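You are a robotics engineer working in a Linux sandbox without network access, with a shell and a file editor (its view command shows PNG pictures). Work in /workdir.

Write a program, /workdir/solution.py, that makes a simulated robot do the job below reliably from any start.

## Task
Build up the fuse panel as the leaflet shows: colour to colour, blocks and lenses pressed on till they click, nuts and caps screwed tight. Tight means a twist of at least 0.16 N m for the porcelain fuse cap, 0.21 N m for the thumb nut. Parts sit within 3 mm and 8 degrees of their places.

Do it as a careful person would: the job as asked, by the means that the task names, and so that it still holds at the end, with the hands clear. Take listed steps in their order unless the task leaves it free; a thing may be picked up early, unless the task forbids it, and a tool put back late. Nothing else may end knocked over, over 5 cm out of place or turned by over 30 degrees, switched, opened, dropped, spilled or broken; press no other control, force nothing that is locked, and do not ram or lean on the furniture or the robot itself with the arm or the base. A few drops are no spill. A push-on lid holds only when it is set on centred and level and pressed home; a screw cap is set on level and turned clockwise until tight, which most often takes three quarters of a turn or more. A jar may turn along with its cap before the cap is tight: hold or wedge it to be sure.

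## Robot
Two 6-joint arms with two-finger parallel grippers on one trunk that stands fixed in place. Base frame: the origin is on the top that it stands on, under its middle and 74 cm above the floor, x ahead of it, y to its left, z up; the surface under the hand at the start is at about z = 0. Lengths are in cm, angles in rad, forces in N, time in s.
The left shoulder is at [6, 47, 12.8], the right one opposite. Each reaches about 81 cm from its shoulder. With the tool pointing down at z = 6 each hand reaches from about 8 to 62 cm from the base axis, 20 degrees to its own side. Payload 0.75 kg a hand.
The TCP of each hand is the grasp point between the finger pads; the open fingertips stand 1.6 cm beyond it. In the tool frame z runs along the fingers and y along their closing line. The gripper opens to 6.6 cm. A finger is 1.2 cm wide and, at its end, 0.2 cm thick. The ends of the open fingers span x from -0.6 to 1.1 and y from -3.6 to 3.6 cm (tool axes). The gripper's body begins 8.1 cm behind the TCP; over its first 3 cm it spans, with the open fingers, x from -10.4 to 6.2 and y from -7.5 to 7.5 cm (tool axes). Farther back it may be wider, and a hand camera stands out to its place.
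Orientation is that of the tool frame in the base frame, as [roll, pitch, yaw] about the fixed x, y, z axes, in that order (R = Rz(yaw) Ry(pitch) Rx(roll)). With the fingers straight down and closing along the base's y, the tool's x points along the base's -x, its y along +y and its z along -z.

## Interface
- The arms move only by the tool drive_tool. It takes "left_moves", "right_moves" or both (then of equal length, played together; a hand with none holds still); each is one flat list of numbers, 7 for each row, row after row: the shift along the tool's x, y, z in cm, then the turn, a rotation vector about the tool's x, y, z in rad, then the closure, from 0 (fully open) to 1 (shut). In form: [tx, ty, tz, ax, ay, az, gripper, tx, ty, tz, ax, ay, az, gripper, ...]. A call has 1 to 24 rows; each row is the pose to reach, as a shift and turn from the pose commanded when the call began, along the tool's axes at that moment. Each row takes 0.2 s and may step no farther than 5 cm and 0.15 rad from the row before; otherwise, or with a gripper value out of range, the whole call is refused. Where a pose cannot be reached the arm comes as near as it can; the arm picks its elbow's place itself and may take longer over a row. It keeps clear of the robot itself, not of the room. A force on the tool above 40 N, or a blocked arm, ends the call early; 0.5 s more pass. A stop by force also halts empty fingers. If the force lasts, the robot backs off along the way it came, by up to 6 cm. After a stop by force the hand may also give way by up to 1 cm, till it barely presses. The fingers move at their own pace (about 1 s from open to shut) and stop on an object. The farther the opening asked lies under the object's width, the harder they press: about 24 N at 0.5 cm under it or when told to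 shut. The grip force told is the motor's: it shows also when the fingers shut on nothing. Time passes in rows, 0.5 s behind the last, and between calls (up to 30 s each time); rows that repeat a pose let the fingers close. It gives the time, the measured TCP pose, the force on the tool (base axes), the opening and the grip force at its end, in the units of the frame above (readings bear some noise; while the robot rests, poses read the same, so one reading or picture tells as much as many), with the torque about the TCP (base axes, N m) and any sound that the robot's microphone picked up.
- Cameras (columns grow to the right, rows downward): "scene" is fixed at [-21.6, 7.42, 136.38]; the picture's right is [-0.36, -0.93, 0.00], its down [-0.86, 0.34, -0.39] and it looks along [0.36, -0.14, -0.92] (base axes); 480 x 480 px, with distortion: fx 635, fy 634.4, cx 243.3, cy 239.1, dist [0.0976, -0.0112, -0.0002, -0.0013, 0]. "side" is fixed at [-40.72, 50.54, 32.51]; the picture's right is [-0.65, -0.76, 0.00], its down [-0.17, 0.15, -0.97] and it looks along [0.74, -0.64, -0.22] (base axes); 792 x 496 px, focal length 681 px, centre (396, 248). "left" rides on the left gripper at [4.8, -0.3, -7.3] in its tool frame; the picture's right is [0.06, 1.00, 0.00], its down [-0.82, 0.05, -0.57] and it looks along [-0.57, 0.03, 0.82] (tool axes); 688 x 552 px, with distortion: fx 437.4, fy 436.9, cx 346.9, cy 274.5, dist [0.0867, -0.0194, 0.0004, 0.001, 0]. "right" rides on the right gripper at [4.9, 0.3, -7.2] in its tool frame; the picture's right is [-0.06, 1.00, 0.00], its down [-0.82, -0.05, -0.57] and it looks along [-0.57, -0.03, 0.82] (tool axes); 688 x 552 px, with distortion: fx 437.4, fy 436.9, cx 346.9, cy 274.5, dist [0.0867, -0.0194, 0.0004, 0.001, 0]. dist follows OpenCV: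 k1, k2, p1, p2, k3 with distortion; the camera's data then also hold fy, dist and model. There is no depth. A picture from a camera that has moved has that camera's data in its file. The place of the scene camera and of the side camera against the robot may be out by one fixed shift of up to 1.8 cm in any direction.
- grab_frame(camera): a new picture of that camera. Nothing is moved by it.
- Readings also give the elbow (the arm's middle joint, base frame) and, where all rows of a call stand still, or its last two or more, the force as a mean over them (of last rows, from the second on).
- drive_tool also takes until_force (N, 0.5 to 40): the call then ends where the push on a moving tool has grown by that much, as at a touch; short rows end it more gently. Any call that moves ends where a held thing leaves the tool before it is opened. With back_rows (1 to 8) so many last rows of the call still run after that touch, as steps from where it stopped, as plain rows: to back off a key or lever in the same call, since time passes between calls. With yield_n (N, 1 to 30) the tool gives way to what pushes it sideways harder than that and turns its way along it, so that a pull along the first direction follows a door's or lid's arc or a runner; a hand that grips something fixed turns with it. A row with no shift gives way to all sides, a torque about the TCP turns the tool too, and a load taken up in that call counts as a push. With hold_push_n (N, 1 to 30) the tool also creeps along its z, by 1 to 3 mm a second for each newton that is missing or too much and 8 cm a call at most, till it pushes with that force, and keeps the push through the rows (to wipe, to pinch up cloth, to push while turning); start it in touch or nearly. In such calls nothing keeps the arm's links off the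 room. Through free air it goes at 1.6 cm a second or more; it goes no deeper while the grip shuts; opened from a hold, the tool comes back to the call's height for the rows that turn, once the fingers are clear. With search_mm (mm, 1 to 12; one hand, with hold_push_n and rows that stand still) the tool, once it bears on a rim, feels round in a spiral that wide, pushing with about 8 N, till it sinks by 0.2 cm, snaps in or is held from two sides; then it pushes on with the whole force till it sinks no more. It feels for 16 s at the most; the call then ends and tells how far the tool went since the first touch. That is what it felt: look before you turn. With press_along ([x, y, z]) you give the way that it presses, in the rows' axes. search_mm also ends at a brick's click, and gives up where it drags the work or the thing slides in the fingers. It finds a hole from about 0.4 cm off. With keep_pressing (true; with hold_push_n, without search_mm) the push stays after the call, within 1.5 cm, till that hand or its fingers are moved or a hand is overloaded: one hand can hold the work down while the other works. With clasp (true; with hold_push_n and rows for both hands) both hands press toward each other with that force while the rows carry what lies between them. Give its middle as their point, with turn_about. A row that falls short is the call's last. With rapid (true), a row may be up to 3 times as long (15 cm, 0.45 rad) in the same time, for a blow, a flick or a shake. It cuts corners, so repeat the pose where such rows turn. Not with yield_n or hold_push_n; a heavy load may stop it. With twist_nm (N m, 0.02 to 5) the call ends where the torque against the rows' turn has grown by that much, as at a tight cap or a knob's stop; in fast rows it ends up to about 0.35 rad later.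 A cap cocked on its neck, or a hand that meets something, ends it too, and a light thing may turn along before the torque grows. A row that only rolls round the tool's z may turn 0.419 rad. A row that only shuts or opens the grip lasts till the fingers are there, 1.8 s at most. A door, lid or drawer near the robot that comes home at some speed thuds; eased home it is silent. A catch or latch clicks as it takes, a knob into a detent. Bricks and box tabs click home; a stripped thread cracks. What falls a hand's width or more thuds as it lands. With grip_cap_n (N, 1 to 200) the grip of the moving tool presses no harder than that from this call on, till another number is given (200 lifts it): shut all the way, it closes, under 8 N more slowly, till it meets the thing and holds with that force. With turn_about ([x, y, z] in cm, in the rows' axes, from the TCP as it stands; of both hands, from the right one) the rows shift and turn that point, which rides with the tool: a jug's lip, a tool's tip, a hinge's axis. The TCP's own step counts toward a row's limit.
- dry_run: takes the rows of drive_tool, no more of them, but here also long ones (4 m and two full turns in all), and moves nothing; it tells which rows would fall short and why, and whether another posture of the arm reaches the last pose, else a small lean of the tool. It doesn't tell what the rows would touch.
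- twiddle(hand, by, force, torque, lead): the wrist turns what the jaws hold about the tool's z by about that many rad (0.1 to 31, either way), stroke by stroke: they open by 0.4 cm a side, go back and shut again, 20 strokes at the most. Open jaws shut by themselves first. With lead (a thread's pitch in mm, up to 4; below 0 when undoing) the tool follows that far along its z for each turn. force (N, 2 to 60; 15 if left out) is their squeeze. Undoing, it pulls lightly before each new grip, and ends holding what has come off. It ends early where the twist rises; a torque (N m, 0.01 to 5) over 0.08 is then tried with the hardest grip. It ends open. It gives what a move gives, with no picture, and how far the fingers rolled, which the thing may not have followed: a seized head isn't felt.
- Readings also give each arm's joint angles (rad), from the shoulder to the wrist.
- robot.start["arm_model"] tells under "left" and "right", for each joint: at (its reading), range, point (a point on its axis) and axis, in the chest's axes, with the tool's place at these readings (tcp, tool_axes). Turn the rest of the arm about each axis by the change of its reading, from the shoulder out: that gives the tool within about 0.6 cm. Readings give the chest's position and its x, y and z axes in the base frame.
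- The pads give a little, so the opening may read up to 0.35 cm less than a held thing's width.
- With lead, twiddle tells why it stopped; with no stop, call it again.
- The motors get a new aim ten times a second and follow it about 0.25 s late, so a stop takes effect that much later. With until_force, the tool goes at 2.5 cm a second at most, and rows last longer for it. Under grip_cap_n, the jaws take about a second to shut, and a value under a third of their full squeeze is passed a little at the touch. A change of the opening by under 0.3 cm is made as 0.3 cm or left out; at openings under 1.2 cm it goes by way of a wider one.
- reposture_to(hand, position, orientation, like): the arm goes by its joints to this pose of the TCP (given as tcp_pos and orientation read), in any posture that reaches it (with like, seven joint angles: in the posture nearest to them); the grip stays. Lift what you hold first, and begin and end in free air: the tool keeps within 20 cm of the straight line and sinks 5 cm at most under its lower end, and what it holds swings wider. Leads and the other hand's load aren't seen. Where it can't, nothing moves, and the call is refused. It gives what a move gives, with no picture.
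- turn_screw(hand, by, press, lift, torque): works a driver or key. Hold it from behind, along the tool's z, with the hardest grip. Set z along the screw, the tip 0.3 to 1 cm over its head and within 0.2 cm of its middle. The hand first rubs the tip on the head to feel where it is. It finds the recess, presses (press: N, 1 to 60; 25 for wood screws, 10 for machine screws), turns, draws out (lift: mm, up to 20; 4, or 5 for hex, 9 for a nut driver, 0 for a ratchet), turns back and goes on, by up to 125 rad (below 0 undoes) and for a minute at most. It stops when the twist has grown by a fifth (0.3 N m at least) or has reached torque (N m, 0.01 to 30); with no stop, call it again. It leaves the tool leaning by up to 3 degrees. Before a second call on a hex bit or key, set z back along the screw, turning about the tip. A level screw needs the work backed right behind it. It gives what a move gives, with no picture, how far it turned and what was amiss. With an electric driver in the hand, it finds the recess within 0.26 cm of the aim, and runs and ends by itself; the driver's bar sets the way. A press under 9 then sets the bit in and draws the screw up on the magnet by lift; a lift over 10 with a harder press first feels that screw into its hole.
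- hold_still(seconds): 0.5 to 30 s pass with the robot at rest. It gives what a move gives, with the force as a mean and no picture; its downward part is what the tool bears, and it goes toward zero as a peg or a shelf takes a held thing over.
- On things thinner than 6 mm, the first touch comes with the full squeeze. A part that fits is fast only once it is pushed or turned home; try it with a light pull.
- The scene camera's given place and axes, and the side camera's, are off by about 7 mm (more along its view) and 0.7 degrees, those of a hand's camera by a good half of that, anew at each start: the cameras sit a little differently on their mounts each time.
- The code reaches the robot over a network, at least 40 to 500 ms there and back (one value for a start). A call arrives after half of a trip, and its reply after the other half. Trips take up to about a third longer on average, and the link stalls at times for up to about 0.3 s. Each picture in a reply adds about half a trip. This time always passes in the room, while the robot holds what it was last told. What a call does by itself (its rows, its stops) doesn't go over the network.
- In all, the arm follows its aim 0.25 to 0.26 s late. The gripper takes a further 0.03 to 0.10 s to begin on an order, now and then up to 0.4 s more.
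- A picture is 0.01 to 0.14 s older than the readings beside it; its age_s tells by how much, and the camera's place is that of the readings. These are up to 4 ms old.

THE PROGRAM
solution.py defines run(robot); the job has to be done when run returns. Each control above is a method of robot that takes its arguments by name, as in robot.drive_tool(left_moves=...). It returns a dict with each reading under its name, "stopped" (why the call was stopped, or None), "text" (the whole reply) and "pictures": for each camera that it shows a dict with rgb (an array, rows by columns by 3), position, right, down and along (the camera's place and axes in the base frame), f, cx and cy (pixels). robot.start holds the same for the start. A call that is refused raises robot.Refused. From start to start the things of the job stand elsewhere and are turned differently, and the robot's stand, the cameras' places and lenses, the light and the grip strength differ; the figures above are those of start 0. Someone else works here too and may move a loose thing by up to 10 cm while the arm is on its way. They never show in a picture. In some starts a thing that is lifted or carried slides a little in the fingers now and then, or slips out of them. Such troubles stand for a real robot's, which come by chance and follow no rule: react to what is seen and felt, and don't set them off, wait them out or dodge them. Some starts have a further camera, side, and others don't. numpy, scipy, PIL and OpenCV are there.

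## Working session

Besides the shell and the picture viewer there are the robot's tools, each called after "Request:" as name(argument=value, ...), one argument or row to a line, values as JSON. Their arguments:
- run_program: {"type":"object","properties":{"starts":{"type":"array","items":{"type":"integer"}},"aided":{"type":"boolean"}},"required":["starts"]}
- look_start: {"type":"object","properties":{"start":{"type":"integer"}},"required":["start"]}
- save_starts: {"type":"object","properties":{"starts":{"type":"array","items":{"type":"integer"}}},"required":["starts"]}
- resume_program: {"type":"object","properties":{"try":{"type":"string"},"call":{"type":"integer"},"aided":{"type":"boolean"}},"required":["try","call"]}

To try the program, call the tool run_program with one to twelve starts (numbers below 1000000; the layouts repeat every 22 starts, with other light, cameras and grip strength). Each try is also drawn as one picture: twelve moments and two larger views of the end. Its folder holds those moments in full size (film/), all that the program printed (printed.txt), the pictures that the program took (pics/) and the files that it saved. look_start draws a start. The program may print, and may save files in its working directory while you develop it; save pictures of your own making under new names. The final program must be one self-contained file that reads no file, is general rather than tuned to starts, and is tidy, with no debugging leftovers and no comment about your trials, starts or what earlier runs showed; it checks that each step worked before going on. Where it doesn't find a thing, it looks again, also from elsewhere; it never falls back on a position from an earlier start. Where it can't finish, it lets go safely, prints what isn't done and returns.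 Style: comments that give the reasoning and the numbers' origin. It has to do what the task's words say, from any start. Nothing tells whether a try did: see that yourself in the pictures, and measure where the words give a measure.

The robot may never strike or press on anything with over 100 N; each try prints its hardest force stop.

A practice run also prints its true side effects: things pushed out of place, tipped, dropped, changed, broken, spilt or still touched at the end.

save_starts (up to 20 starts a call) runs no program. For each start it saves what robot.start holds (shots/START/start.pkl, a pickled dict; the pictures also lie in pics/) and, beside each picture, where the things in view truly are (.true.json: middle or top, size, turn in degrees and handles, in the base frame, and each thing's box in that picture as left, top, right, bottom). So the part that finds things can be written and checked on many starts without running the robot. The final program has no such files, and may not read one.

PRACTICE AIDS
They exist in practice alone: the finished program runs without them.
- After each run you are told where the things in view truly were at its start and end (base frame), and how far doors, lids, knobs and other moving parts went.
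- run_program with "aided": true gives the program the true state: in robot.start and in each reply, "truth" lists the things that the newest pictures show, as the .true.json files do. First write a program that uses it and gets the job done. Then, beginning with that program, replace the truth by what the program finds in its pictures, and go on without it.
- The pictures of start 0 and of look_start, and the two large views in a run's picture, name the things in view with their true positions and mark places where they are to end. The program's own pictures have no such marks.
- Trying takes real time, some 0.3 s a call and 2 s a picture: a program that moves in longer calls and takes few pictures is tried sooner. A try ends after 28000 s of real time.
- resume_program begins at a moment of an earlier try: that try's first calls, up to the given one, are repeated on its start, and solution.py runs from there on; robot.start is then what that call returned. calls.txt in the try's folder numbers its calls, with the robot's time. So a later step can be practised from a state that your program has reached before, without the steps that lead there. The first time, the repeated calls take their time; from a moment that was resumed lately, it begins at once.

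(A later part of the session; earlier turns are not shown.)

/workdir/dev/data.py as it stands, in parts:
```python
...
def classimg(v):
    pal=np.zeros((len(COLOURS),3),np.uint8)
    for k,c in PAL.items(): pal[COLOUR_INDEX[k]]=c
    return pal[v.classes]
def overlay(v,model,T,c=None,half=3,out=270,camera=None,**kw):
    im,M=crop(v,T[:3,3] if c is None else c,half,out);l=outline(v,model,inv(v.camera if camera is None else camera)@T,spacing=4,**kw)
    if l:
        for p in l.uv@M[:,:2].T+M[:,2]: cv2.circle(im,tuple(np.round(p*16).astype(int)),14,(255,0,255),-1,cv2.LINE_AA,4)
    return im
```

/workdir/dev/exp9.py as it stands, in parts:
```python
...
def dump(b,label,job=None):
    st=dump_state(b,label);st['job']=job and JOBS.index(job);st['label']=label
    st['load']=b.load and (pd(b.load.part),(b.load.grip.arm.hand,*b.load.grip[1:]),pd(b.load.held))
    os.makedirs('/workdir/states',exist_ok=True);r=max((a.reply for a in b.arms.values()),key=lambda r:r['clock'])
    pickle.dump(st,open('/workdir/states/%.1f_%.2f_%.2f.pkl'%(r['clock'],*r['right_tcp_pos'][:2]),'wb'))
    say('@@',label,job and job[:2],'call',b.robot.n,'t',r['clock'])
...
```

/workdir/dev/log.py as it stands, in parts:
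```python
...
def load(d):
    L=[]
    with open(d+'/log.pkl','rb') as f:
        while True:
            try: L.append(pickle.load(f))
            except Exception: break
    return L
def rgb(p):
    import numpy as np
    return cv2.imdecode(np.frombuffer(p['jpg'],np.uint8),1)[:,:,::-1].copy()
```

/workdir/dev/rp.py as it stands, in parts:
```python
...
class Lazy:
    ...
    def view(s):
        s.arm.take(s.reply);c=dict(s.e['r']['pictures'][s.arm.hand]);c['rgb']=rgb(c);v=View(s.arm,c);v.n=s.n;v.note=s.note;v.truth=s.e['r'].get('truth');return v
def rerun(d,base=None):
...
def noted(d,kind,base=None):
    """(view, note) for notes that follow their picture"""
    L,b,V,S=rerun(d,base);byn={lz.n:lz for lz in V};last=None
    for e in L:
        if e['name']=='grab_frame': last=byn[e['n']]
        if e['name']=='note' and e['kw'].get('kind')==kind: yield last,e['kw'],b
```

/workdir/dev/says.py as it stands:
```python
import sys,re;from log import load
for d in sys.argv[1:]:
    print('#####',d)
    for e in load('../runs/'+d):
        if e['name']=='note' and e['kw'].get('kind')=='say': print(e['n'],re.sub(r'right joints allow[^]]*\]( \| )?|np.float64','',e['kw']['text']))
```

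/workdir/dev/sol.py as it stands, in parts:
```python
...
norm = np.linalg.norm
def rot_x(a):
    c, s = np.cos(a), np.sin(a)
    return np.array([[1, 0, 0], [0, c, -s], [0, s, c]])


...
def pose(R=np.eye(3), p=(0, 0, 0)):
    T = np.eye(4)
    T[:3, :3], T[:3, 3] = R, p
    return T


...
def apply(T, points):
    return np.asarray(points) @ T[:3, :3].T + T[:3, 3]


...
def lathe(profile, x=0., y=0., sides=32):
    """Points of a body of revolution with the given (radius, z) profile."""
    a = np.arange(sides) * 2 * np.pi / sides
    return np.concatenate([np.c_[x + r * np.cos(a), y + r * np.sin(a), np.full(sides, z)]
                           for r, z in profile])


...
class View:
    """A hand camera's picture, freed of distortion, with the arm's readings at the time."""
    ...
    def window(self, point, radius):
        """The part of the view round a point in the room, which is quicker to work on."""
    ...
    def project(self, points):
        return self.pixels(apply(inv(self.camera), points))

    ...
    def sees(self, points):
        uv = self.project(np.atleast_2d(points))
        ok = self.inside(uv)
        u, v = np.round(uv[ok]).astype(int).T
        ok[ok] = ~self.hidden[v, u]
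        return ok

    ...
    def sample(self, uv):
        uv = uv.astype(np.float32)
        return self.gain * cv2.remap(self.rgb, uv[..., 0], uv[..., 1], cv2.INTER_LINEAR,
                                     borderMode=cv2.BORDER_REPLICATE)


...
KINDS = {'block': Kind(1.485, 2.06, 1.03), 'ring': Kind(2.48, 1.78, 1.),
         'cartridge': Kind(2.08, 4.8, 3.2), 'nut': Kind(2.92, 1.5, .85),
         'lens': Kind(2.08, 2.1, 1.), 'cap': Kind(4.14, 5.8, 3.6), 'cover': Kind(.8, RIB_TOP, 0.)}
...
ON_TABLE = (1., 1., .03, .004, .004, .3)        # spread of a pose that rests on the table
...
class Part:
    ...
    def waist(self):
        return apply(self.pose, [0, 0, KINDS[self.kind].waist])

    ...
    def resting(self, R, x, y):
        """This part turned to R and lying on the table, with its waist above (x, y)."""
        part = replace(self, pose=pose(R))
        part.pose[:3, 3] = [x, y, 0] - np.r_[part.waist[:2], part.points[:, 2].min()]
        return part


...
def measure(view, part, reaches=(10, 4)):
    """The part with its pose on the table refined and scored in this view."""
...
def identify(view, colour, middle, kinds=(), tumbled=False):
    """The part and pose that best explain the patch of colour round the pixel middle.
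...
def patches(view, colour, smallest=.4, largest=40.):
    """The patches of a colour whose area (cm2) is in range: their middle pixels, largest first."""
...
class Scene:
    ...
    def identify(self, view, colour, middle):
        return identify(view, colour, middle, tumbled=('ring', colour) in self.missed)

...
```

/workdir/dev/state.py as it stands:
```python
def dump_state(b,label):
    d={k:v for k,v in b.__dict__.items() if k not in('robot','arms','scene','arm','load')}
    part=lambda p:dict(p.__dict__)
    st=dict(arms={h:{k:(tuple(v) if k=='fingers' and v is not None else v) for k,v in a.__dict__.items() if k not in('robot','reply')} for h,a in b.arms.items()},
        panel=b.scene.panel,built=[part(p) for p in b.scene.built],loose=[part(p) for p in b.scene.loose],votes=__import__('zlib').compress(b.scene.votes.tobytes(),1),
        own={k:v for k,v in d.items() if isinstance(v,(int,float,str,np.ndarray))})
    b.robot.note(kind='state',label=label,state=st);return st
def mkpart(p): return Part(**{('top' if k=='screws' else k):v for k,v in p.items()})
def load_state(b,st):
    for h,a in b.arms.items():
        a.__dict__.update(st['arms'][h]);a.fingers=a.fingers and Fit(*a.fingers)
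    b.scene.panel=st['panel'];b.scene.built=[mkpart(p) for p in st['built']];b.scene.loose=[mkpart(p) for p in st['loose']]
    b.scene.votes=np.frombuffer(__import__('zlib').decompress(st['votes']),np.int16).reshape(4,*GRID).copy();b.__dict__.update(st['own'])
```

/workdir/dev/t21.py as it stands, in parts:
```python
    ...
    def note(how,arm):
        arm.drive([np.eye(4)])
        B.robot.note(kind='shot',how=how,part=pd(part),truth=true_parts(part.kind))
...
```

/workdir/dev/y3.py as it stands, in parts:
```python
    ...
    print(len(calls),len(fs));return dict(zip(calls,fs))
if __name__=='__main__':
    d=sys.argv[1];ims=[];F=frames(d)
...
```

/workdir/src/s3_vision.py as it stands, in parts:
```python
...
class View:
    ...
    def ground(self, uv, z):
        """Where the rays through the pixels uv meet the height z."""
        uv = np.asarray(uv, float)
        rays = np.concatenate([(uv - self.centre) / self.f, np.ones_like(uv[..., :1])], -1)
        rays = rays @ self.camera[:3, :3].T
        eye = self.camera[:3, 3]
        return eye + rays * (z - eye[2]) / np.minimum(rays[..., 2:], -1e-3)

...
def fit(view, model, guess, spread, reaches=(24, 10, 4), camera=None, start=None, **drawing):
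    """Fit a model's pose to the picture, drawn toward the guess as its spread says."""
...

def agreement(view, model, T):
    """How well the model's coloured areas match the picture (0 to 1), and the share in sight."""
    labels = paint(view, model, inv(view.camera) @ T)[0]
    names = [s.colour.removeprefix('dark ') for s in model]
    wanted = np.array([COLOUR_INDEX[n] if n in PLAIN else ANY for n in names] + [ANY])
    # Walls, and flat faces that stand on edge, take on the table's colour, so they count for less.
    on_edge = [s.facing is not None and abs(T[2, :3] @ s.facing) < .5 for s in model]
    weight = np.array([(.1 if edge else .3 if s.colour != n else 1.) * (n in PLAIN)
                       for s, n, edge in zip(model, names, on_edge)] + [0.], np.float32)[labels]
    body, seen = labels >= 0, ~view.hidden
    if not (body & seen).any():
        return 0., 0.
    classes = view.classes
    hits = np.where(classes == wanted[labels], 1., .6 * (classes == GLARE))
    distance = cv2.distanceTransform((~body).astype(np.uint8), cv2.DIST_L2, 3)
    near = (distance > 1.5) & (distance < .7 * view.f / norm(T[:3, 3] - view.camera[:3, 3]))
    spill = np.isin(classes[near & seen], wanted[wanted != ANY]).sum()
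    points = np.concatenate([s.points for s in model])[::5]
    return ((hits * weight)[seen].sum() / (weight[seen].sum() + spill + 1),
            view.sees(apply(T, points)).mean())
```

```bash
cd /workdir/dev; for s in 97 1 4 9 12 17; do python3 says.py 023_start$s | grep -v "survey\|refit" | cut -c1-230; done
```

```text
##### 023_start97
93  flip brass nut 2 1.8535138948881489
96  inspect right brass nut [ 40.06 -44.08   0.85] 0.96 -> None
96  search nut brass [ 40.06 -44.08]
99  picked brass nut False
99  flip brass nut 2 0.3310872358076674
101  inspect right brass nut [ 31.63 -49.2    0.85] 0.92 -> (array([-0.07, -0.04,  0.03]), '0.80 up 1.0 top 0.0')
106  picked brass nut True
114  inspect right brass nut [ 32.63 -50.01   1.46] 0.92 -> None
114  search nut brass [ 32.63 -50.01]
117  now [(array([ 32.59, -50.01,   1.46]), array([-0.5 , -0.86, -0.  ]), (0.8451634489362928))] [([40.0, -44.1, 0.8], 0), ([32.6, -50.0, 1.4], 90)]
117  flip brass nut 1 0.10793077358239883
119  inspect right brass nut [ 32.59 -50.01   1.46] 0.85 -> (array([ 0.01, -0.08,  0.02]), '0.83 up -0.0 top 0.0')
124  picked brass nut True
132  inspect right brass nut [ 32.64 -49.95   0.65] 0.85 -> (array([0.14, 0.29, 0.04]), '0.69 up -1.0 top 0.0')
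152  flip white cap 1 None
152  flip red cartridge 2 1.7485694535241292
156  inspect left red cartridge [19.93  7.07  3.2 ] 0.83 -> (array([-0.35,  0.03, -0.01]), '0.86 up 1.0 top 0.0')
162  picked red cartridge True
170  inspect left red cartridge [14.94  9.87  1.04] 0.83 -> (array([-0.51, -0.66,  0.02]), '0.93 up 0.0 top 0.0')
170  now [(array([14.43,  9.21,  1.06]), array([ 0.86, -0.5 ,  0.  ]), (0.9295773789650201))] [([9.4, -11.5, 2.4], 0), ([13.9, 9.6, 1.1], 90), ([25.5, 2.2, 2.4], 0)]
170  flip red cartridge 1 0.99379766855837
173  inspect left red cartridge [14.43  9.21  1.06] 0.93 -> (array([ 0.15,  0.13, -0.04]), '0.83 up -0.0 top 0.0')
178  picked red cartridge True
186  inspect left red cartridge [17.39  7.51  1.6 ] 0.93 -> (array([-0.03, -0.04, -0.02]), '0.82 up -1.0 top 0.0')
##### 023_start1
93  flip brass nut 2 4.014248701357307
96  inspect right brass nut [ 26.4  -44.09   0.85] 0.92 -> (array([ 0.22, -0.46,  0.02]), '0.78 up 1.0 top 0.0')
102  picked brass nut True
110  inspect right brass nut [ 37.29 -44.98   1.46] 0.92 -> (array([-0.24, -0.52,  0.03]), '0.76 up 0.0 top 0.0')
110  now [(array([ 37.04, -45.5 ,   1.48]), array([ 0.96, -0.27,  0.  ]), (0.7581310133308545))] [([30.9, -3.1, 0.8], 0), ([37.2, -46.0, 1.4], 90)]
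110  flip brass nut 1 3.283218992105157
113  inspect right brass nut [ 37.04 -45.5    1.48] 0.76 -> (array([ 0.1 , -0.01, -0.01]), '0.80 up 0.0 top 0.0')
120  picked brass nut True
129  inspect right brass nut [ 37.59 -44.91   0.65] 0.76 -> (array([ 0.11, -0.27,  0.02]), '0.74 up -1.0 top 0.0')
149  flip brass nut 2 1.774549719702452
152  inspect right brass nut [30.53 -2.69  0.85] 0.94 -> (array([-0.01,  0.04,  0.01]), '0.73 up 1.0 top 0.0')
158  picked brass nut True
166  inspect right brass nut [ 34.98 -32.5    1.46] 0.94 -> (array([-0.41, -0.18,  0.02]), '0.86 up 0.0 top 0.0')
166  now [(array([ 34.57, -32.68,   1.48]), array([ 0.5 , -0.86,  0.  ]), (0.862977619227126))] []
166  flip brass nut 1 0.6320110124526584
169  inspect right brass nut [ 34.57 -32.68   1.48] 0.86 -> (array([ 0.05, -0.07,  0.01]), '0.81 up 0.0 top 0.0')
174  picked brass nut True
182  inspect right brass nut [ 35.05 -32.55   0.65] 0.86 -> None
182  search nut brass [ 35.05 -32.55]
205  flip white cap 1 0.5265735546345949
209  inspect left white cap [22.06 -2.29  2.07] 0.91 -> (array([ 0.63, -0.03, -0.09]), '0.94 up -0.0 top 0.0')
215  picked white cap True
223  inspect left white cap [27.66 -2.59  2.2 ] 0.91 -> (array([ 0.11, -0.03,  0.04]), '0.77 up -1.0 top 0.0')
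277  flip red cartridge 2 2.0998949477132554
281  inspect left red cartridge [14.49 25.58  3.2 ] 0.88 -> (array([0.21, 0.09, 0.02]), '0.69 up 1.0 top 0.0')
286  picked red cartridge True
294  inspect left red cartridge [12.34 14.93  1.04] 0.88 -> (array([-0.07, -0.4 , -0.04]), '0.85 up 0.0 top 0.0')
294  now [(array([12.27, 14.53,  1.  ]), array([ 0.96, -0.28,  0.  ]), (0.8506953469590984))] []
294  flip red cartridge 1 1.206397475426086
297  inspect left red cartridge [12.27 14.53  1.  ] 0.85 -> (array([-1.11,  0.28, -0.01]), '0.74 up -0.0 top 0.0')
303  picked red cartridge True
311  inspect left red cartridge [17.45  2.28  1.6 ] 0.85 -> (array([-0.04, -0.1 ,  0.05]), '0.80 up -1.0 top 0.0')
##### 023_start4
93  flip brass nut 2 1.12489311379835
96  inspect right brass nut [ 22.59 -36.25   0.85] 0.97 -> (array([ 0.05, -0.02,  0.01]), '0.93 up 1.0 top 0.0')
101  picked brass nut True
109  inspect right brass nut [ 30.14 -40.06   1.46] 0.97 -> (array([ 0.4 , -0.28,  0.02]), '0.93 up -0.0 top 0.0')
109  now [(array([ 30.54, -40.34,   1.48]), array([ 0.49,  0.87, -0.  ]), (0.9301322294484533))] [([41.7, -49.0, 0.8], 0), ([30.6, -40.7, 1.4], 90)]
109  flip brass nut 1 0.5438242223540433
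112  inspect right brass nut [ 30.54 -40.34   1.48] 0.93 -> (array([-0.11,  0.04, -0.02]), '0.87 up 0.0 top 0.0')
117  picked brass nut True
126  inspect right brass nut [ 29.95 -39.97   0.65] 0.93 -> (array([-0.06,  0.11,  0.02]), '0.85 up -1.0 top 0.0')
149  flip brass nut 2 11.319931703932495
151  inspect right brass nut [ 41.61 -48.61   0.85] 0.97 -> (array([ 0.04, -0.04,  0.03]), '0.80 up 1.0 top 0.0')
157  picked brass nut True
165  inspect right brass nut [ 42.45 -52.67   1.46] 0.97 -> (array([-0.01, -0.09,  0.02]), '0.88 up 0.0 top 0.0')
165  now [(array([ 42.44, -52.75,   1.48]), array([0.26, 0.97, 0.  ]), (0.8844918308534495))] []
165  flip brass nut 1 10.734637269629241
168  inspect right brass nut [ 42.44 -52.75   1.48] 0.88 -> (array([-0.03, -0.03,  0.  ]), '0.86 up -0.0 top 0.0')
173  picked brass nut True
181  inspect right brass nut [ 42.55 -55.15   0.65] 0.88 -> (array([-0.03, -0.25,  0.03]), '0.78 up -1.0 top 0.0')
195  flip white cap 1 None
195  flip red cartridge 2 5.096740764425174
198  inspect left red cartridge [47.79  7.45  3.2 ] 0.84 -> None
198  search cartridge red [47.79  7.45]
202  picked red cartridge False
##### 023_start9
93  flip brass nut 2 1.8020144544253582
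96  inspect right brass nut [ 40.15 -44.1    0.85] 0.97 -> None
96  search nut brass [ 40.15 -44.1 ]
99  picked brass nut False
99  flip brass nut 2 0.31618265825228364
101  inspect right brass nut [ 31.8  -49.27   0.85] 0.88 -> None
101  search nut brass [ 31.8  -49.27]
104  picked brass nut False
104  flip white cap 1 0.7914094737527858
106  inspect right white cap [26.11 -5.81  2.07] 0.76 -> None
106  search cap white [26.11 -5.81]
109  picked white cap False
109  flip red cartridge 2 1.7740956865723336
113  inspect left red cartridge [19.91  7.04  3.2 ] 0.80 -> (array([-0.26,  0.07, -0.01]), '0.79 up 1.0 top 0.0')
118  picked red cartridge True
126  inspect left red cartridge [14.99 10.01  1.04] 0.80 -> (array([-0.43, -0.52,  0.01]), '0.91 up 0.0 top 0.0')
126  now [(array([14.56,  9.5 ,  1.05]), array([ 0.87, -0.5 ,  0.  ]), (0.9136635531188237))] [([9.4, -11.5, 2.4], 0), ([14.0, 9.8, 1.1], 90), ([25.5, 2.2, 2.4], 0)]
126  flip red cartridge 1 1.016063351483357
129  inspect left red cartridge [14.56  9.5   1.05] 0.91 -> (array([ 0.12,  0.09, -0.04]), '0.79 up -0.0 top 0.0')
135  picked red cartridge True
143  inspect left red cartridge [17.53  7.4   1.6 ] 0.91 -> (array([ 0.03, -0.1 , -0.01]), '0.78 up -1.0 top 0.0')
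##### 023_start12
93  flip brass nut 2 1.5292102798140608
96  inspect right brass nut [ 26.33 -43.12   0.85] 0.98 -> (array([-0.02,  0.02,  0.01]), '0.98 up 1.0 top 0.0')
101  picked brass nut True
109  inspect right brass nut [ 34.99 -42.48   1.46] 0.98 -> (array([ 0.22,  0.21, -0.09]), '0.89 up -0.0 top 0.0')
109  now [(array([ 35.21, -42.28,   1.37]), array([ 0.86, -0.51, -0.  ]), (0.8925399229986445))] [([18.0, -39.2, 0.8], 0), ([35.4, -41.9, 1.4], 90)]
109  flip brass nut 1 1.1732479684111108
113  inspect right brass nut [ 35.21 -42.28   1.37] 0.89 -> (array([-0.3 ,  0.15,  0.01]), '0.85 up -0.0 top 0.0')
118  picked brass nut True
119 TROUBLE a part slipped out of the right hand ['put_down', 'travel', 'follow', 'drive']
120  search nut brass [ 35.12 -42.82]
127  empty_hands
127  flip brass nut 2 1.5884742363176447
129  inspect right brass nut [ 17.62 -39.39   0.85] 0.96 -> (array([-0.02,  0.08,  0.02]), '0.98 up 1.0 top 0.0')
134  picked brass nut True
142  inspect right brass nut [ 35.03 -42.46   1.46] 0.96 -> (array([ 0.06, -0.62, -0.08]), '0.71 up -0.0 top 0.0')
142  now [(array([ 35.08, -43.08,   1.38]), array([ 0.69,  0.72, -0.  ]), (0.7110418977352834))] [([35.9, -42.4, 1.4], 90), ([26.4, -35.9, 0.8], 0)]
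142  flip brass nut 1 1.0005155064604248
144  inspect right brass nut [ 35.08 -43.08   1.38] 0.71 -> (array([ 0.  , -0.03,  0.02]), '0.71 up -0.0 top 0.0')
149  picked brass nut True
157  inspect right brass nut [ 35.   -39.9    0.65] 0.71 -> (array([-0.03,  0.03,  0.21]), '0.98 up 1.0 top 0.0')
181  flip white cap 1 None
181  flip red cartridge 2 3.454166641337661
185  inspect left red cartridge [26.93 26.83  3.2 ] 0.79 -> (array([0.14, 0.05, 0.04]), '0.85 up 1.0 top 0.0')
190  picked red cartridge True
198  inspect left red cartridge [22.56 22.53  1.04] 0.79 -> (array([0.4 , 0.12, 0.01]), '0.70 up -0.0 top 0.0')
198  now [(array([22.96, 22.65,  1.05]), array([-0.97, -0.25, -0.  ]), (0.7002375131009457))] [([49.8, 15.9, 2.4], 0), ([23.6, 22.9, 1.0], 90), ([27.4, -2.7, 2.4], 0)]
198  flip red cartridge 1 2.7175377479100113
202  inspect left red cartridge [22.96 22.65  1.05] 0.70 -> (array([-0.46, -0.18,  0.05]), '0.91 up 0.0 top 0.0')
207  picked red cartridge True
216  inspect left red cartridge [17.59  4.86  1.6 ] 0.70 -> (array([-0.02,  0.01, -0.01]), '0.90 up -1.0 top 0.0')
##### 023_start17
93  flip brass nut 2 1.8437275552781518
96  inspect right brass nut [ 24.44 -34.05   0.85] 0.97 -> (array([0.01, 0.03, 0.02]), '0.94 up 1.0 top 0.0')
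102  picked brass nut True
110  inspect right brass nut [ 10.   -17.43   1.46] 0.97 -> (array([-0.03, -0.09, -0.05]), '0.85 up -0.0 top 0.0')
110  now [(array([  9.97, -17.52,   1.4 ]), array([-0.88, -0.48, -0.  ]), (0.8492615171257532))] [([10.6, -17.6, 1.4], 90), ([4.0, -30.5, 0.8], 0)]
110  flip brass nut 1 1.2891920352916357
114  inspect right brass nut [  9.97 -17.52   1.4 ] 0.85 -> (array([0.22, 0.09, 0.05]), '0.92 up -0.0 top 0.0')
119  picked brass nut True
127  inspect right brass nut [ 12.59 -17.47   0.65] 0.85 -> (array([0.01, 0.03, 0.02]), '0.95 up -1.0 top 0.0')
151  flip brass nut 2 9.4599924272218
153  inspect right brass nut [  3.6  -30.46   0.85] 0.96 -> (array([-0.07,  0.16,  0.03]), '0.90 up 1.0 top 0.0')
159  picked brass nut True
167  inspect right brass nut [  2.51 -17.45   1.46] 0.96 -> (array([-0.29, -0.18,  0.03]), '0.88 up 0.0 top 0.0')
167  now [(array([  2.22, -17.64,   1.49]), array([0.87, 0.49, 0.  ]), (0.8786756472536521))] [([13.1, -17.7, 0.8], 180), ([2.5, -18.0, 1.4], 90)]
167  flip brass nut 1 10.642149428324904
170  inspect right brass nut [  2.22 -17.64   1.49] 0.88 -> (array([-0.09, -0.03,  0.  ]), '0.80 up -0.0 top 0.0')
177  picked brass nut True
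185  inspect right brass nut [  2.61 -17.21   0.65] 0.88 -> (array([-0.2 ,  0.11,  0.02]), '0.81 up -1.0 top 0.0')
209  flip white cap 1 None
209  flip red cartridge 2 13.698262983112649
212  inspect left red cartridge [37.05  6.56  3.2 ] 0.85 -> (array([-0.13,  0.21, -0.09]), '0.78 up 1.0 top 0.0')
217  picked red cartridge True
225  inspect left red cartridge [17.45 27.35  1.04] 0.85 -> (array([-0.14,  0.35, -0.04]), '0.87 up 0.0 top 0.0')
225  now [(array([17.3, 27.7,  1. ]), array([-0.97, -0.25,  0.  ]), (0.8685894081863169))] []
225  flip red cartridge 1 11.689358862095
228  inspect left red cartridge [17.3 27.7  1. ] 0.87 -> (array([-0.05, -0.01,  0.09]), '0.88 up 0.0 top 0.0')
233  picked red cartridge True
242  inspect left red cartridge [  9.86 -10.11   1.6 ] 0.87 -> (array([ 0.01, -0.02, -0.02]), '0.83 up -1.0 top 0.0')
```

```bash
cd /workdir/dev; cat data.py | head -80; cat > u1.py <<'EOF'
from rp import *
import sys
def crop(v,p,half=2.4,out=150):
    uv=v.project(p);s=half*v.f/norm(p-v.camera[:3,3]);k=out/2/s
    M=np.array([[k,0,out/2-k*uv[0]],[0,k,out/2-k*uv[1]]])
    return cv2.warpAffine(np.clip(v.rgb*v.gain,0,255).astype(np.uint8)[:,:,::-1].copy(),M,(out,out),flags=cv2.INTER_CUBIC),M
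def sheet(ims,n,name):
    ims=list(ims)
    while len(ims)%n: ims.append(0*ims[0])
    cv2.imwrite('../v/'+name,np.vstack([np.hstack(ims[i:i+n]) for i in range(0,len(ims),n)]))
def shots(kind):
    for s in (97,1,4,9,12,17):
        for lz,kw,b in noted('023_start%d'%s,'shot'):
            if kw['part']['kind']==kind:
                p=mkpart(kw['part']);t=[t for t in kw['truth'] if norm(np.array(t['centre'])[:2]-p.waist[:2])<2]
                yield s,lz,p,kw['how'],(t[0] if t else None)
if __name__=='__main__':
    ims=[]
    for s,lz,p,how,t in shots('nut'):
        v=lz.view();im,_=crop(v,p.waist)
        cv2.putText(im,'%d:%d %s %s'%(s,lz.n,how[0],t and t['tilt']),(2,12),0,.4,(0,255,255),1);ims.append(im)
    sheet(ims,11,'u1.png');print(len(ims))
EOF
python3 u1.py
```

```text
from c1 import *
def session(st,run='005'):
    L,A,V=replay(f'../runs/{run}_start{st}');P=None;truth=None
    for e in L:
        k=e['kw']
        if e['name']=='note' and k.get('kind')=='calibration':
            a=A[k['hand']];a.offset,a.flex,a.mount,a.calibrated=k['offset'],k['flex'],k['mount'],True;P=k['P']
        if e['name']=='note' and k.get('kind')=='truth': truth=k['truth']
    for a in A.values(): a.gain=white_balance([v for v in V if v.arm is a and v.note.get('kind')=='survey'])
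    for v in V: v.refresh()
    return A,V,P,truth
def crop(v,c,half=3.2,out=330):
    uv=v.project(np.array(c));r=half*v.f/norm(np.array(c)-v.camera[:3,3]);s=out/(2*r)
    M=np.array([[s,0,out/2-s*uv[0]],[0,s,out/2-s*uv[1]]]);return cv2.warpAffine(v.rgb[:,:,::-1],M,(out,out),flags=cv2.INTER_CUBIC),M

PAL={'table':(110,150,110),'white':(255,255,255),'brass':(40,170,220),'red':(0,0,255),'green':(0,255,0),'blue':(255,60,0),'orange':(0,110,255),'black':(0,0,0),'glare':(255,0,255),'any':(90,70,70)}
def classimg(v):
    pal=np.zeros((len(COLOURS),3),np.uint8)
    for k,c in PAL.items(): pal[COLOUR_INDEX[k]]=c
    return pal[v.classes]
def overlay(v,model,T,c=None,half=3,out=270,camera=None,**kw):
    im,M=crop(v,T[:3,3] if c is None else c,half,out);l=outline(v,model,inv(v.camera if camera is None else camera)@T,spacing=4,**kw)
    if l:
        for p in l.uv@M[:,:2].T+M[:,2]: cv2.circle(im,tuple(np.round(p*16).astype(int)),14,(255,0,255),-1,cv2.LINE_AA,4)
    return im
44
```

View /workdir/v/u1.png

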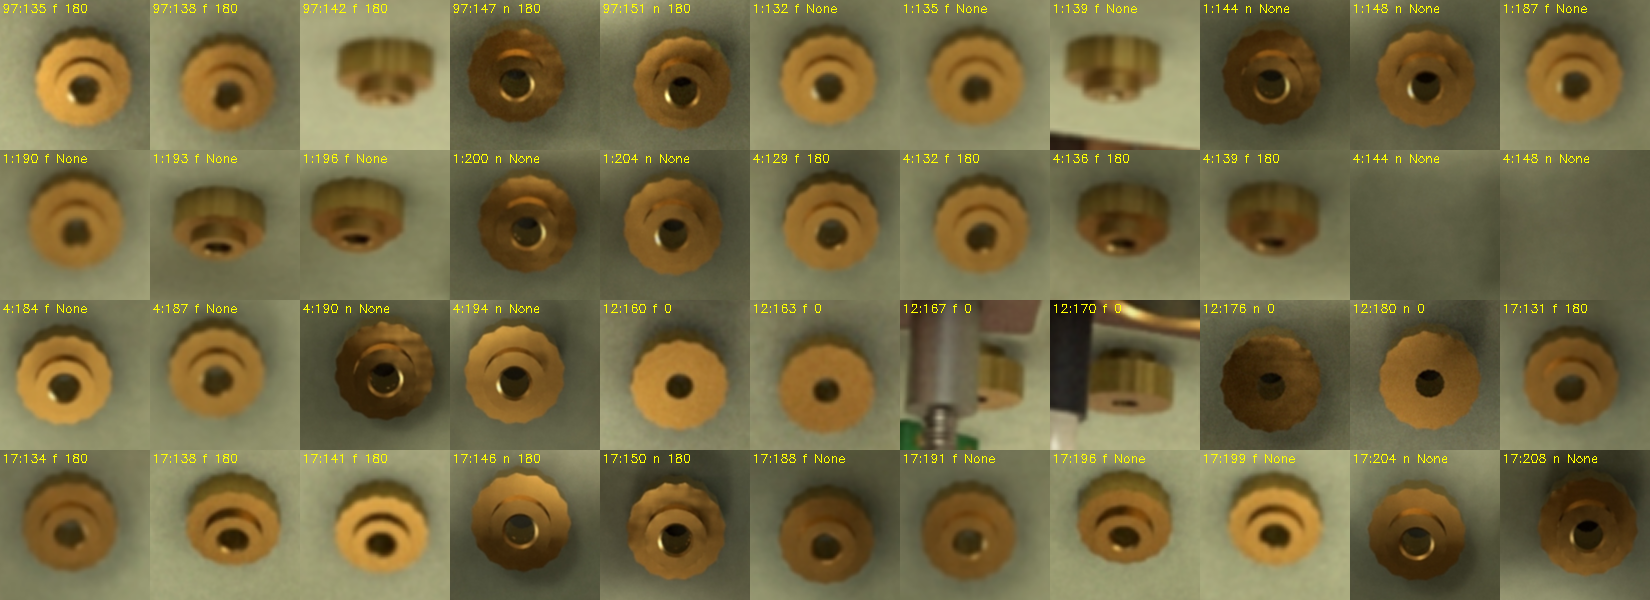

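```bash
cd /workdir/dev; cat > u2.py <<'EOF'
from u1 import *
import glob
def feature(v,nut,r0=.6,r1=1.2):
    radii=np.linspace(r0,r1,9);z=1.5 if nut.pose[2,2]>0 else .5
    P=apply(nut.pose,lathe([(r,z) for r in radii]))
    if not v.sees(P).all(): return None
    L=np.log(v.sample(v.project(P).reshape(len(radii),-1,2)).sum(2)+30)
    chord=np.linspace(L[0],L[-1],len(radii))
    res=abs(L-chord).max(0)
    return np.percentile(res,[50,75,90])
def collect():
    D=[]
    for s,lz,p,how,t in shots('nut'):
        D.append(('023_%d'%s,lz,p,s!=12))
    for d in sorted(p.split('/')[2] for p in glob.glob('../runs/*/log.pkl') if p.split('/')[2][:3] in('017','018','021','023')):
        L,b,V,S=rerun(d)
        if not S: continue
        nuts=[mkpart(p) for p in S[0]['loose'] if p['kind']=='nut' and p['score']>.8]
        for lz in V:
            if lz.n<93 and hash((d,lz.n))%3==0:
                for p in nuts: D.append((d,lz,p,False))
            elif lz.note.get('kind')=='inspect' and lz.note['part']['kind']=='nut' and lz.note['part']['pose'][2,2]>.9:
                D.append((d,lz,mkpart(lz.note['part']),False))
    return D
if __name__=='__main__':
    out=[]
    for d,lz,p,inverted in collect():
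        if norm(np.array(lz.e['r']['pictures'][lz.arm.hand]['position'])-p.waist)>48: continue
        v=lz.view()
        if not v.sees(p.points).all(): continue
        up=p.resting(np.eye(3),*p.waist[:2]);dn=p.resting(rot_x(np.pi),*p.waist[:2])
        w=v.window(p.waist,5)
        w=copy(w);w.rgb=w.rgb.copy();w.rim=w.rim.copy();w.hidden=w.hidden.copy();w.known_classes=None;w.arm=None;w.truth=None;w.note=None
        out.append((d,lz.n,inverted,w.__dict__,p.waist))
    pickle.dump(out,open('/tmp/nuts.pkl','wb'));print(len(out))
EOF
time python3 u2.py; cat > u3.py <<'EOF'
from u2 import *
def data():
    for d,n,inverted,wd,waist in pickle.load(open('/tmp/nuts.pkl','rb')):
        v=View.__new__(View);v.__dict__.update(wd);yield d,n,inverted,v,waist
if __name__=='__main__':
    R=[]
    for d,n,inverted,v,waist in data():
        p=Part('nut','brass',np.eye(4))
        up,dn=(measure(v,p.resting(Q,*waist[:2]),(24,10,4)) for Q in(np.eye(3),rot_x(np.pi)))
        if max(up.score,dn.score)<.55: continue
        f,g=feature(v,up),feature(v,dn)
        if f is None or g is None: continue
        s=v.camera[:3,3]-up.waist
        R.append((inverted,up.distance,s[2]/norm(s),up.score,dn.score,*f,*g,d,n,crop(v,up.waist,2.4,110)[0]))
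    pickle.dump(R,open('/tmp/nutsR.pkl','wb'))
    for r in R:
        if r[0]: print(r[11],r[12],np.array(r[1:11]))
    U=np.array([r[1:11] for r in R if not r[0]])
    for lo,hi in((0,18),(18,30),(30,38),(38,50)):
        m=(U[:,0]>lo)&(U[:,0]<=hi)&(U[:,1]>.5);print(lo,hi,m.sum());print(np.percentile(U[m],[5,50,90,98,100],axis=0))
EOF
time python3 u3.py
```

```text
247
023_97 135 [25.82  0.91  0.96  0.98  0.36  0.52  0.68  0.35  0.53  0.68]
023_97 138 [33.64  0.91  0.95  0.97  0.22  0.34  0.41  0.25  0.36  0.41]
023_97 142 [43.8   0.26  0.67  0.77  0.12  0.18  0.24  0.09  0.17  0.21]
023_97 147 [13.82  0.93  0.8   0.87  0.28  0.38  0.67  0.29  0.58  0.67]
023_97 151 [13.54  0.93  0.88  0.94  0.25  0.42  0.53  0.31  0.42  0.55]
023_1 132 [25.95  0.91  0.96  0.98  0.22  0.43  0.5   0.24  0.41  0.51]
023_1 135 [33.55  0.92  0.95  0.96  0.23  0.29  0.3   0.24  0.29  0.32]
023_1 139 [43.71  0.25  0.45  0.75  0.06  0.08  0.15  0.1   0.12  0.16]
023_1 144 [13.36  0.94  0.76  0.78  0.27  0.42  0.53  0.35  0.45  0.56]
023_1 148 [13.4   0.94  0.84  0.87  0.17  0.3   0.36  0.16  0.28  0.41]
023_1 187 [25.79  0.92  0.96  0.98  0.19  0.34  0.39  0.23  0.36  0.4 ]
023_1 190 [33.79  0.91  0.95  0.96  0.21  0.27  0.31  0.21  0.28  0.32]
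023_1 193 [30.52  0.44  0.8   0.92  0.17  0.22  0.48  0.13  0.23  0.46]
023_1 196 [33.52  0.44  0.75  0.85  0.11  0.17  0.3   0.1   0.14  0.45]
023_1 200 [13.38  0.95  0.81  0.91  0.17  0.29  0.37  0.23  0.37  0.41]
023_1 204 [13.3   0.95  0.86  0.92  0.16  0.26  0.41  0.18  0.28  0.39]
023_4 129 [25.83  0.91  0.96  0.98  0.33  0.41  0.44  0.33  0.42  0.46]
023_4 132 [33.59  0.91  0.95  0.97  0.24  0.33  0.38  0.29  0.33  0.4 ]
023_4 136 [35.61  0.44  0.74  0.83  0.09  0.15  0.29  0.07  0.14  0.39]
023_4 139 [38.47  0.44  0.78  0.84  0.06  0.1   0.27  0.04  0.1   0.35]
023_4 184 [25.73  0.91  0.96  0.98  0.36  0.55  0.63  0.37  0.53  0.64]
023_4 187 [33.84  0.92  0.95  0.97  0.29  0.41  0.48  0.34  0.41  0.49]
023_4 190 [13.16  0.95  0.81  0.84  0.34  0.46  0.63  0.35  0.43  0.65]
023_4 194 [12.93  0.95  0.86  0.92  0.35  0.44  0.52  0.34  0.44  0.53]
023_17 131 [25.88  0.91  0.95  0.97  0.24  0.38  0.44  0.27  0.39  0.47]
023_17 134 [33.62  0.91  0.95  0.97  0.19  0.24  0.31  0.2   0.25  0.3 ]
023_17 138 [25.41  0.78  0.95  0.97  0.38  0.5   0.73  0.35  0.53  0.75]
023_17 141 [33.37  0.82  0.95  0.97  0.49  0.55  0.66  0.48  0.58  0.6 ]
023_17 146 [12.86  0.95  0.85  0.9   0.18  0.34  0.54  0.2   0.34  0.45]
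023_17 150 [13.05  0.95  0.83  0.89  0.39  0.49  0.61  0.43  0.52  0.6 ]
023_17 188 [25.76  0.91  0.96  0.98  0.16  0.3   0.33  0.17  0.3   0.4 ]
023_17 191 [33.7   0.91  0.95  0.97  0.11  0.13  0.16  0.13  0.17  0.2 ]
023_17 196 [25.26  0.78  0.95  0.97  0.32  0.5   0.66  0.33  0.47  0.64]
023_17 199 [33.42  0.83  0.96  0.97  0.43  0.47  0.55  0.42  0.48  0.53]
023_17 204 [12.73  0.93  0.84  0.84  0.26  0.47  0.6   0.25  0.5   0.7 ]
023_17 208 [13.01  0.95  0.75  0.8   0.16  0.35  0.42  0.17  0.31  0.47]
0 18 68
[[12.67  0.93  0.7   0.38  0.01  0.01  0.01  0.01  0.01  0.01]
 [13.29  0.94  0.96  0.59  0.02  0.04  0.05  0.02  0.04  0.05]
 [13.62  0.99  0.98  0.64  0.05  0.07  0.12  0.05  0.07  0.09]
 [14.03  0.99  0.98  0.7   0.05  0.08  0.17  0.05  0.08  0.13]
 [14.29  1.    0.99  0.73  0.1   0.14  0.23  0.08  0.11  0.14]]
18 30 11
[[22.87  0.75  0.97  0.87  0.01  0.01  0.01  0.01  0.01  0.01]
 [27.01  0.86  0.98  0.91  0.01  0.02  0.02  0.01  0.02  0.02]
 [29.38  0.89  0.98  0.96  0.02  0.03  0.03  0.02  0.03  0.03]
 [29.44  0.91  0.98  0.96  0.03  0.04  0.04  0.03  0.03  0.04]
 [29.45  0.91  0.98  0.96  0.03  0.04  0.04  0.03  0.04  0.04]]
30 38 44
[[30.62  0.65  0.82  0.72  0.01  0.01  0.01  0.01  0.01  0.01]
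 [33.18  0.9   0.97  0.93  0.01  0.01  0.02  0.01  0.02  0.02]
 [35.23  0.95  0.98  0.97  0.02  0.03  0.04  0.02  0.03  0.04]
 [36.36  0.97  0.98  0.98  0.02  0.04  0.05  0.03  0.05  0.09]
 [36.54  0.98  0.98  0.98  0.03  0.04  0.05  0.03  0.08  0.24]]
38 50 47
[[38.14  0.5   0.73  0.69  0.01  0.02  0.02  0.01  0.02  0.04]
 [44.73  0.55  0.93  0.88  0.02  0.04  0.05  0.02  0.04  0.07]
 [47.12  0.63  0.96  0.94  0.03  0.05  0.06  0.03  0.05  0.27]
 [47.93  0.77  0.97  0.96  0.04  0.06  0.08  0.04  0.1   0.33]
 [48.21  0.79  0.97  0.98  0.07  0.13  0.22  0.08  0.13  0.36]]
real	0m11.993s
user	0m11.678s
sys	0m0.428s

real	0m5.356s
user	0m5.445s
sys	0m0.064s
```

```bash
cd /workdir/dev; cat > u4.py <<'EOF'
from u1 import *
ims=[]
for s,n in ((97,96),(9,96),(9,101),(97,114),(1,182),(9,106),(4,198),(12,142),(12,144),(97,132),(1,129),(1,152)):
    L,b,V,S=rerun('023_start%d'%s);lz=[x for x in V if x.n in(n,n+1) and x.note.get('kind')=='inspect'][0];v=lz.view();p=mkpart(lz.note['part'])
    m=measure(v,p,(24,10,4));w=v.window(p.waist,KINDS[p.kind].height/2+2.6)
    print(s,n,p,'score %.2f'%m.score,m.waist-p.waist,'agreement',np.array(agreement(w,m.model,m.pose)),'q %.2f'%fit(w,m.model,m.pose,ON_TABLE,(4,),spacing=4).quality,[(r.pose[:3,2],round(r.score,2)) for r in [identify(v,p.colour,uv) for uv in patches(v,p.colour) if norm(v.ground(uv,p.waist[2])-p.waist)<3] if r])
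    a=overlay(v,m.model,m.pose,m.waist,3.6,260);c=copy(v);c.rgb=classimg(v)[:,:,::-1];c.gain=1
    ims+=[a,crop(c,m.waist,3.6,260)[0]]
sheet(ims,6,'u1.png')
EOF
python3 u4.py; sed -n '/^COLOURS/,/^def tint/p' ../src/s3_vision.py
```

```text
97 96 brass nut score 0.27 [ 0.01 -0.05  0.01] agreement [0.11 1.  ] q 0.51 []
9 96 brass nut score 0.24 [-0.03 -0.07  0.03] agreement [0.08 1.  ] q 0.50 []
9 101 brass nut score 0.35 [-0.17 -0.05  0.02] agreement [0.17 1.  ] q 0.53 [(array([-1.  , -0.02, -0.  ]), np.float64(0.13))]
97 114 brass nut score 0.53 [0.08 0.04 0.03] agreement [0.48 1.  ] q 0.41 [(array([0.53, 0.85, 0.  ]), np.float64(0.66))]
1 182 brass nut score 0.14 [-0.04 -0.07  0.02] agreement [0.04 1.  ] q 0.33 []
9 106 white cap score 0.39 [-0.62 -0.28 -0.04] agreement [0.42 0.9 ] q 0.25 [(array([-0.95, -0.31, -0.  ]), np.float64(0.34))]
4 198 red cartridge score 0.66 [-0.14 -0.92  0.03] agreement [0.7 1. ] q 0.36 [(array([-0., -0.,  1.]), np.float64(0.63)), (array([-0., -0.,  1.]), np.float64(0.66))]
12 142 brass nut score 0.64 [ 0.29 -0.42 -0.08] agreement [0.72 1.  ] q 0.46 [(array([ 0.69,  0.73, -0.  ]), np.float64(0.71))]
12 144 brass nut score 0.71 [ 0.01 -0.03  0.02] agreement [0.88 1.  ] q 0.44 [(array([ 0.68,  0.74, -0.  ]), np.float64(0.71))]
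97 132 brass nut score 0.60 [0.18 0.36 0.01] agreement [0.69 1.  ] q 0.40 [(array([ 0., -0., -1.]), np.float64(0.66))]
1 129 brass nut score 0.69 [ 0.11 -0.28  0.03] agreement [0.92 1.  ] q 0.29 [(array([ 0., -0., -1.]), np.float64(0.67))]
1 152 brass nut score 0.73 [-0.02  0.04  0.  ] agreement [0.64 1.  ] q 0.59 [(array([-0.,  0.,  1.]), np.float64(0.74))]
COLOURS = dict(table=(150, 150, 112), board=(86, 61, 46), white=(200, 185, 154),
               brass=(160, 115, 45), red=(170, 48, 38), green=(68, 130, 62), blue=(58, 82, 135),
               orange=(215, 100, 12), black=(30, 24, 19), bulb=(182, 167, 131),
               steel=(140, 126, 100), grey=(155, 145, 128), glare=(245, 240, 195), any=(0, 0, 0))
# Upright walls get about half the light of the faces on top.
COLOURS.update({'dark ' + name: tuple(.55 * np.array(COLOURS[name]))
                for name in ('red', 'green', 'blue', 'brass', 'grey')})
COLOURS.update({'dark white': (160, 147, 120), 'polished': (110, 76, 28)})
COLOUR_INDEX = {name: i for i, name in enumerate(COLOURS)}
ANY, GLARE = COLOUR_INDEX['any'], COLOUR_INDEX['glare']


def hues(rgb):
    """Greenness and warmth: colour ratios that do not change with the brightness."""
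    r, g, b = np.moveaxis(np.log(rgb + np.float32(4)), -1, 0)
    return g - (r + b) / 2, (r - b) / 2


def white_balance(views):
    """Gains that give the table, the one pale green surface in these views, its listed colour."""
    rgb = np.concatenate([view.rgb[::6, ::6][~view.hidden[::6, ::6]] for view in views])
    green, warm = hues(rgb)
    table = (green > .07) & (green < .2) & (abs(warm - .11) < .17) & (rgb[:, 1] > 50)
    return (COLOURS['table'] / np.median(rgb[table], axis=0)).astype(np.float32)


def classify(rgb):
    """Name each pixel of a balanced picture by the index of a colour."""
    green, warm = hues(rgb)         # both are 0.14 for the table
    red = warm - green              # log of R / G
    bright = rgb[..., 1]
    rules = (('black', rgb.max(-1) < 38),
             ('blue', warm < -.08),
             ('green', (red < -.14) & (green > .22)),
             ('orange', (red > .55) & (green > .03) & (warm > .75)),
             ('red', (red > .55) & (green < -.13)),
             ('brass', (warm > .36) & (green > .17)),
             ('glare', (bright > 225) & (warm > .17)),
             ('table', (abs(green - .15) < .055) & (abs(warm - .14) < .13)),
             ('white', (abs(green - .04) < .06) & (abs(warm - .11) < .17) & (bright > 70)))
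    return np.select([rule for _, rule in rules], [COLOUR_INDEX[name] for name, _ in rules],
                     ANY).astype(np.uint8)


def tint(rgb):
```

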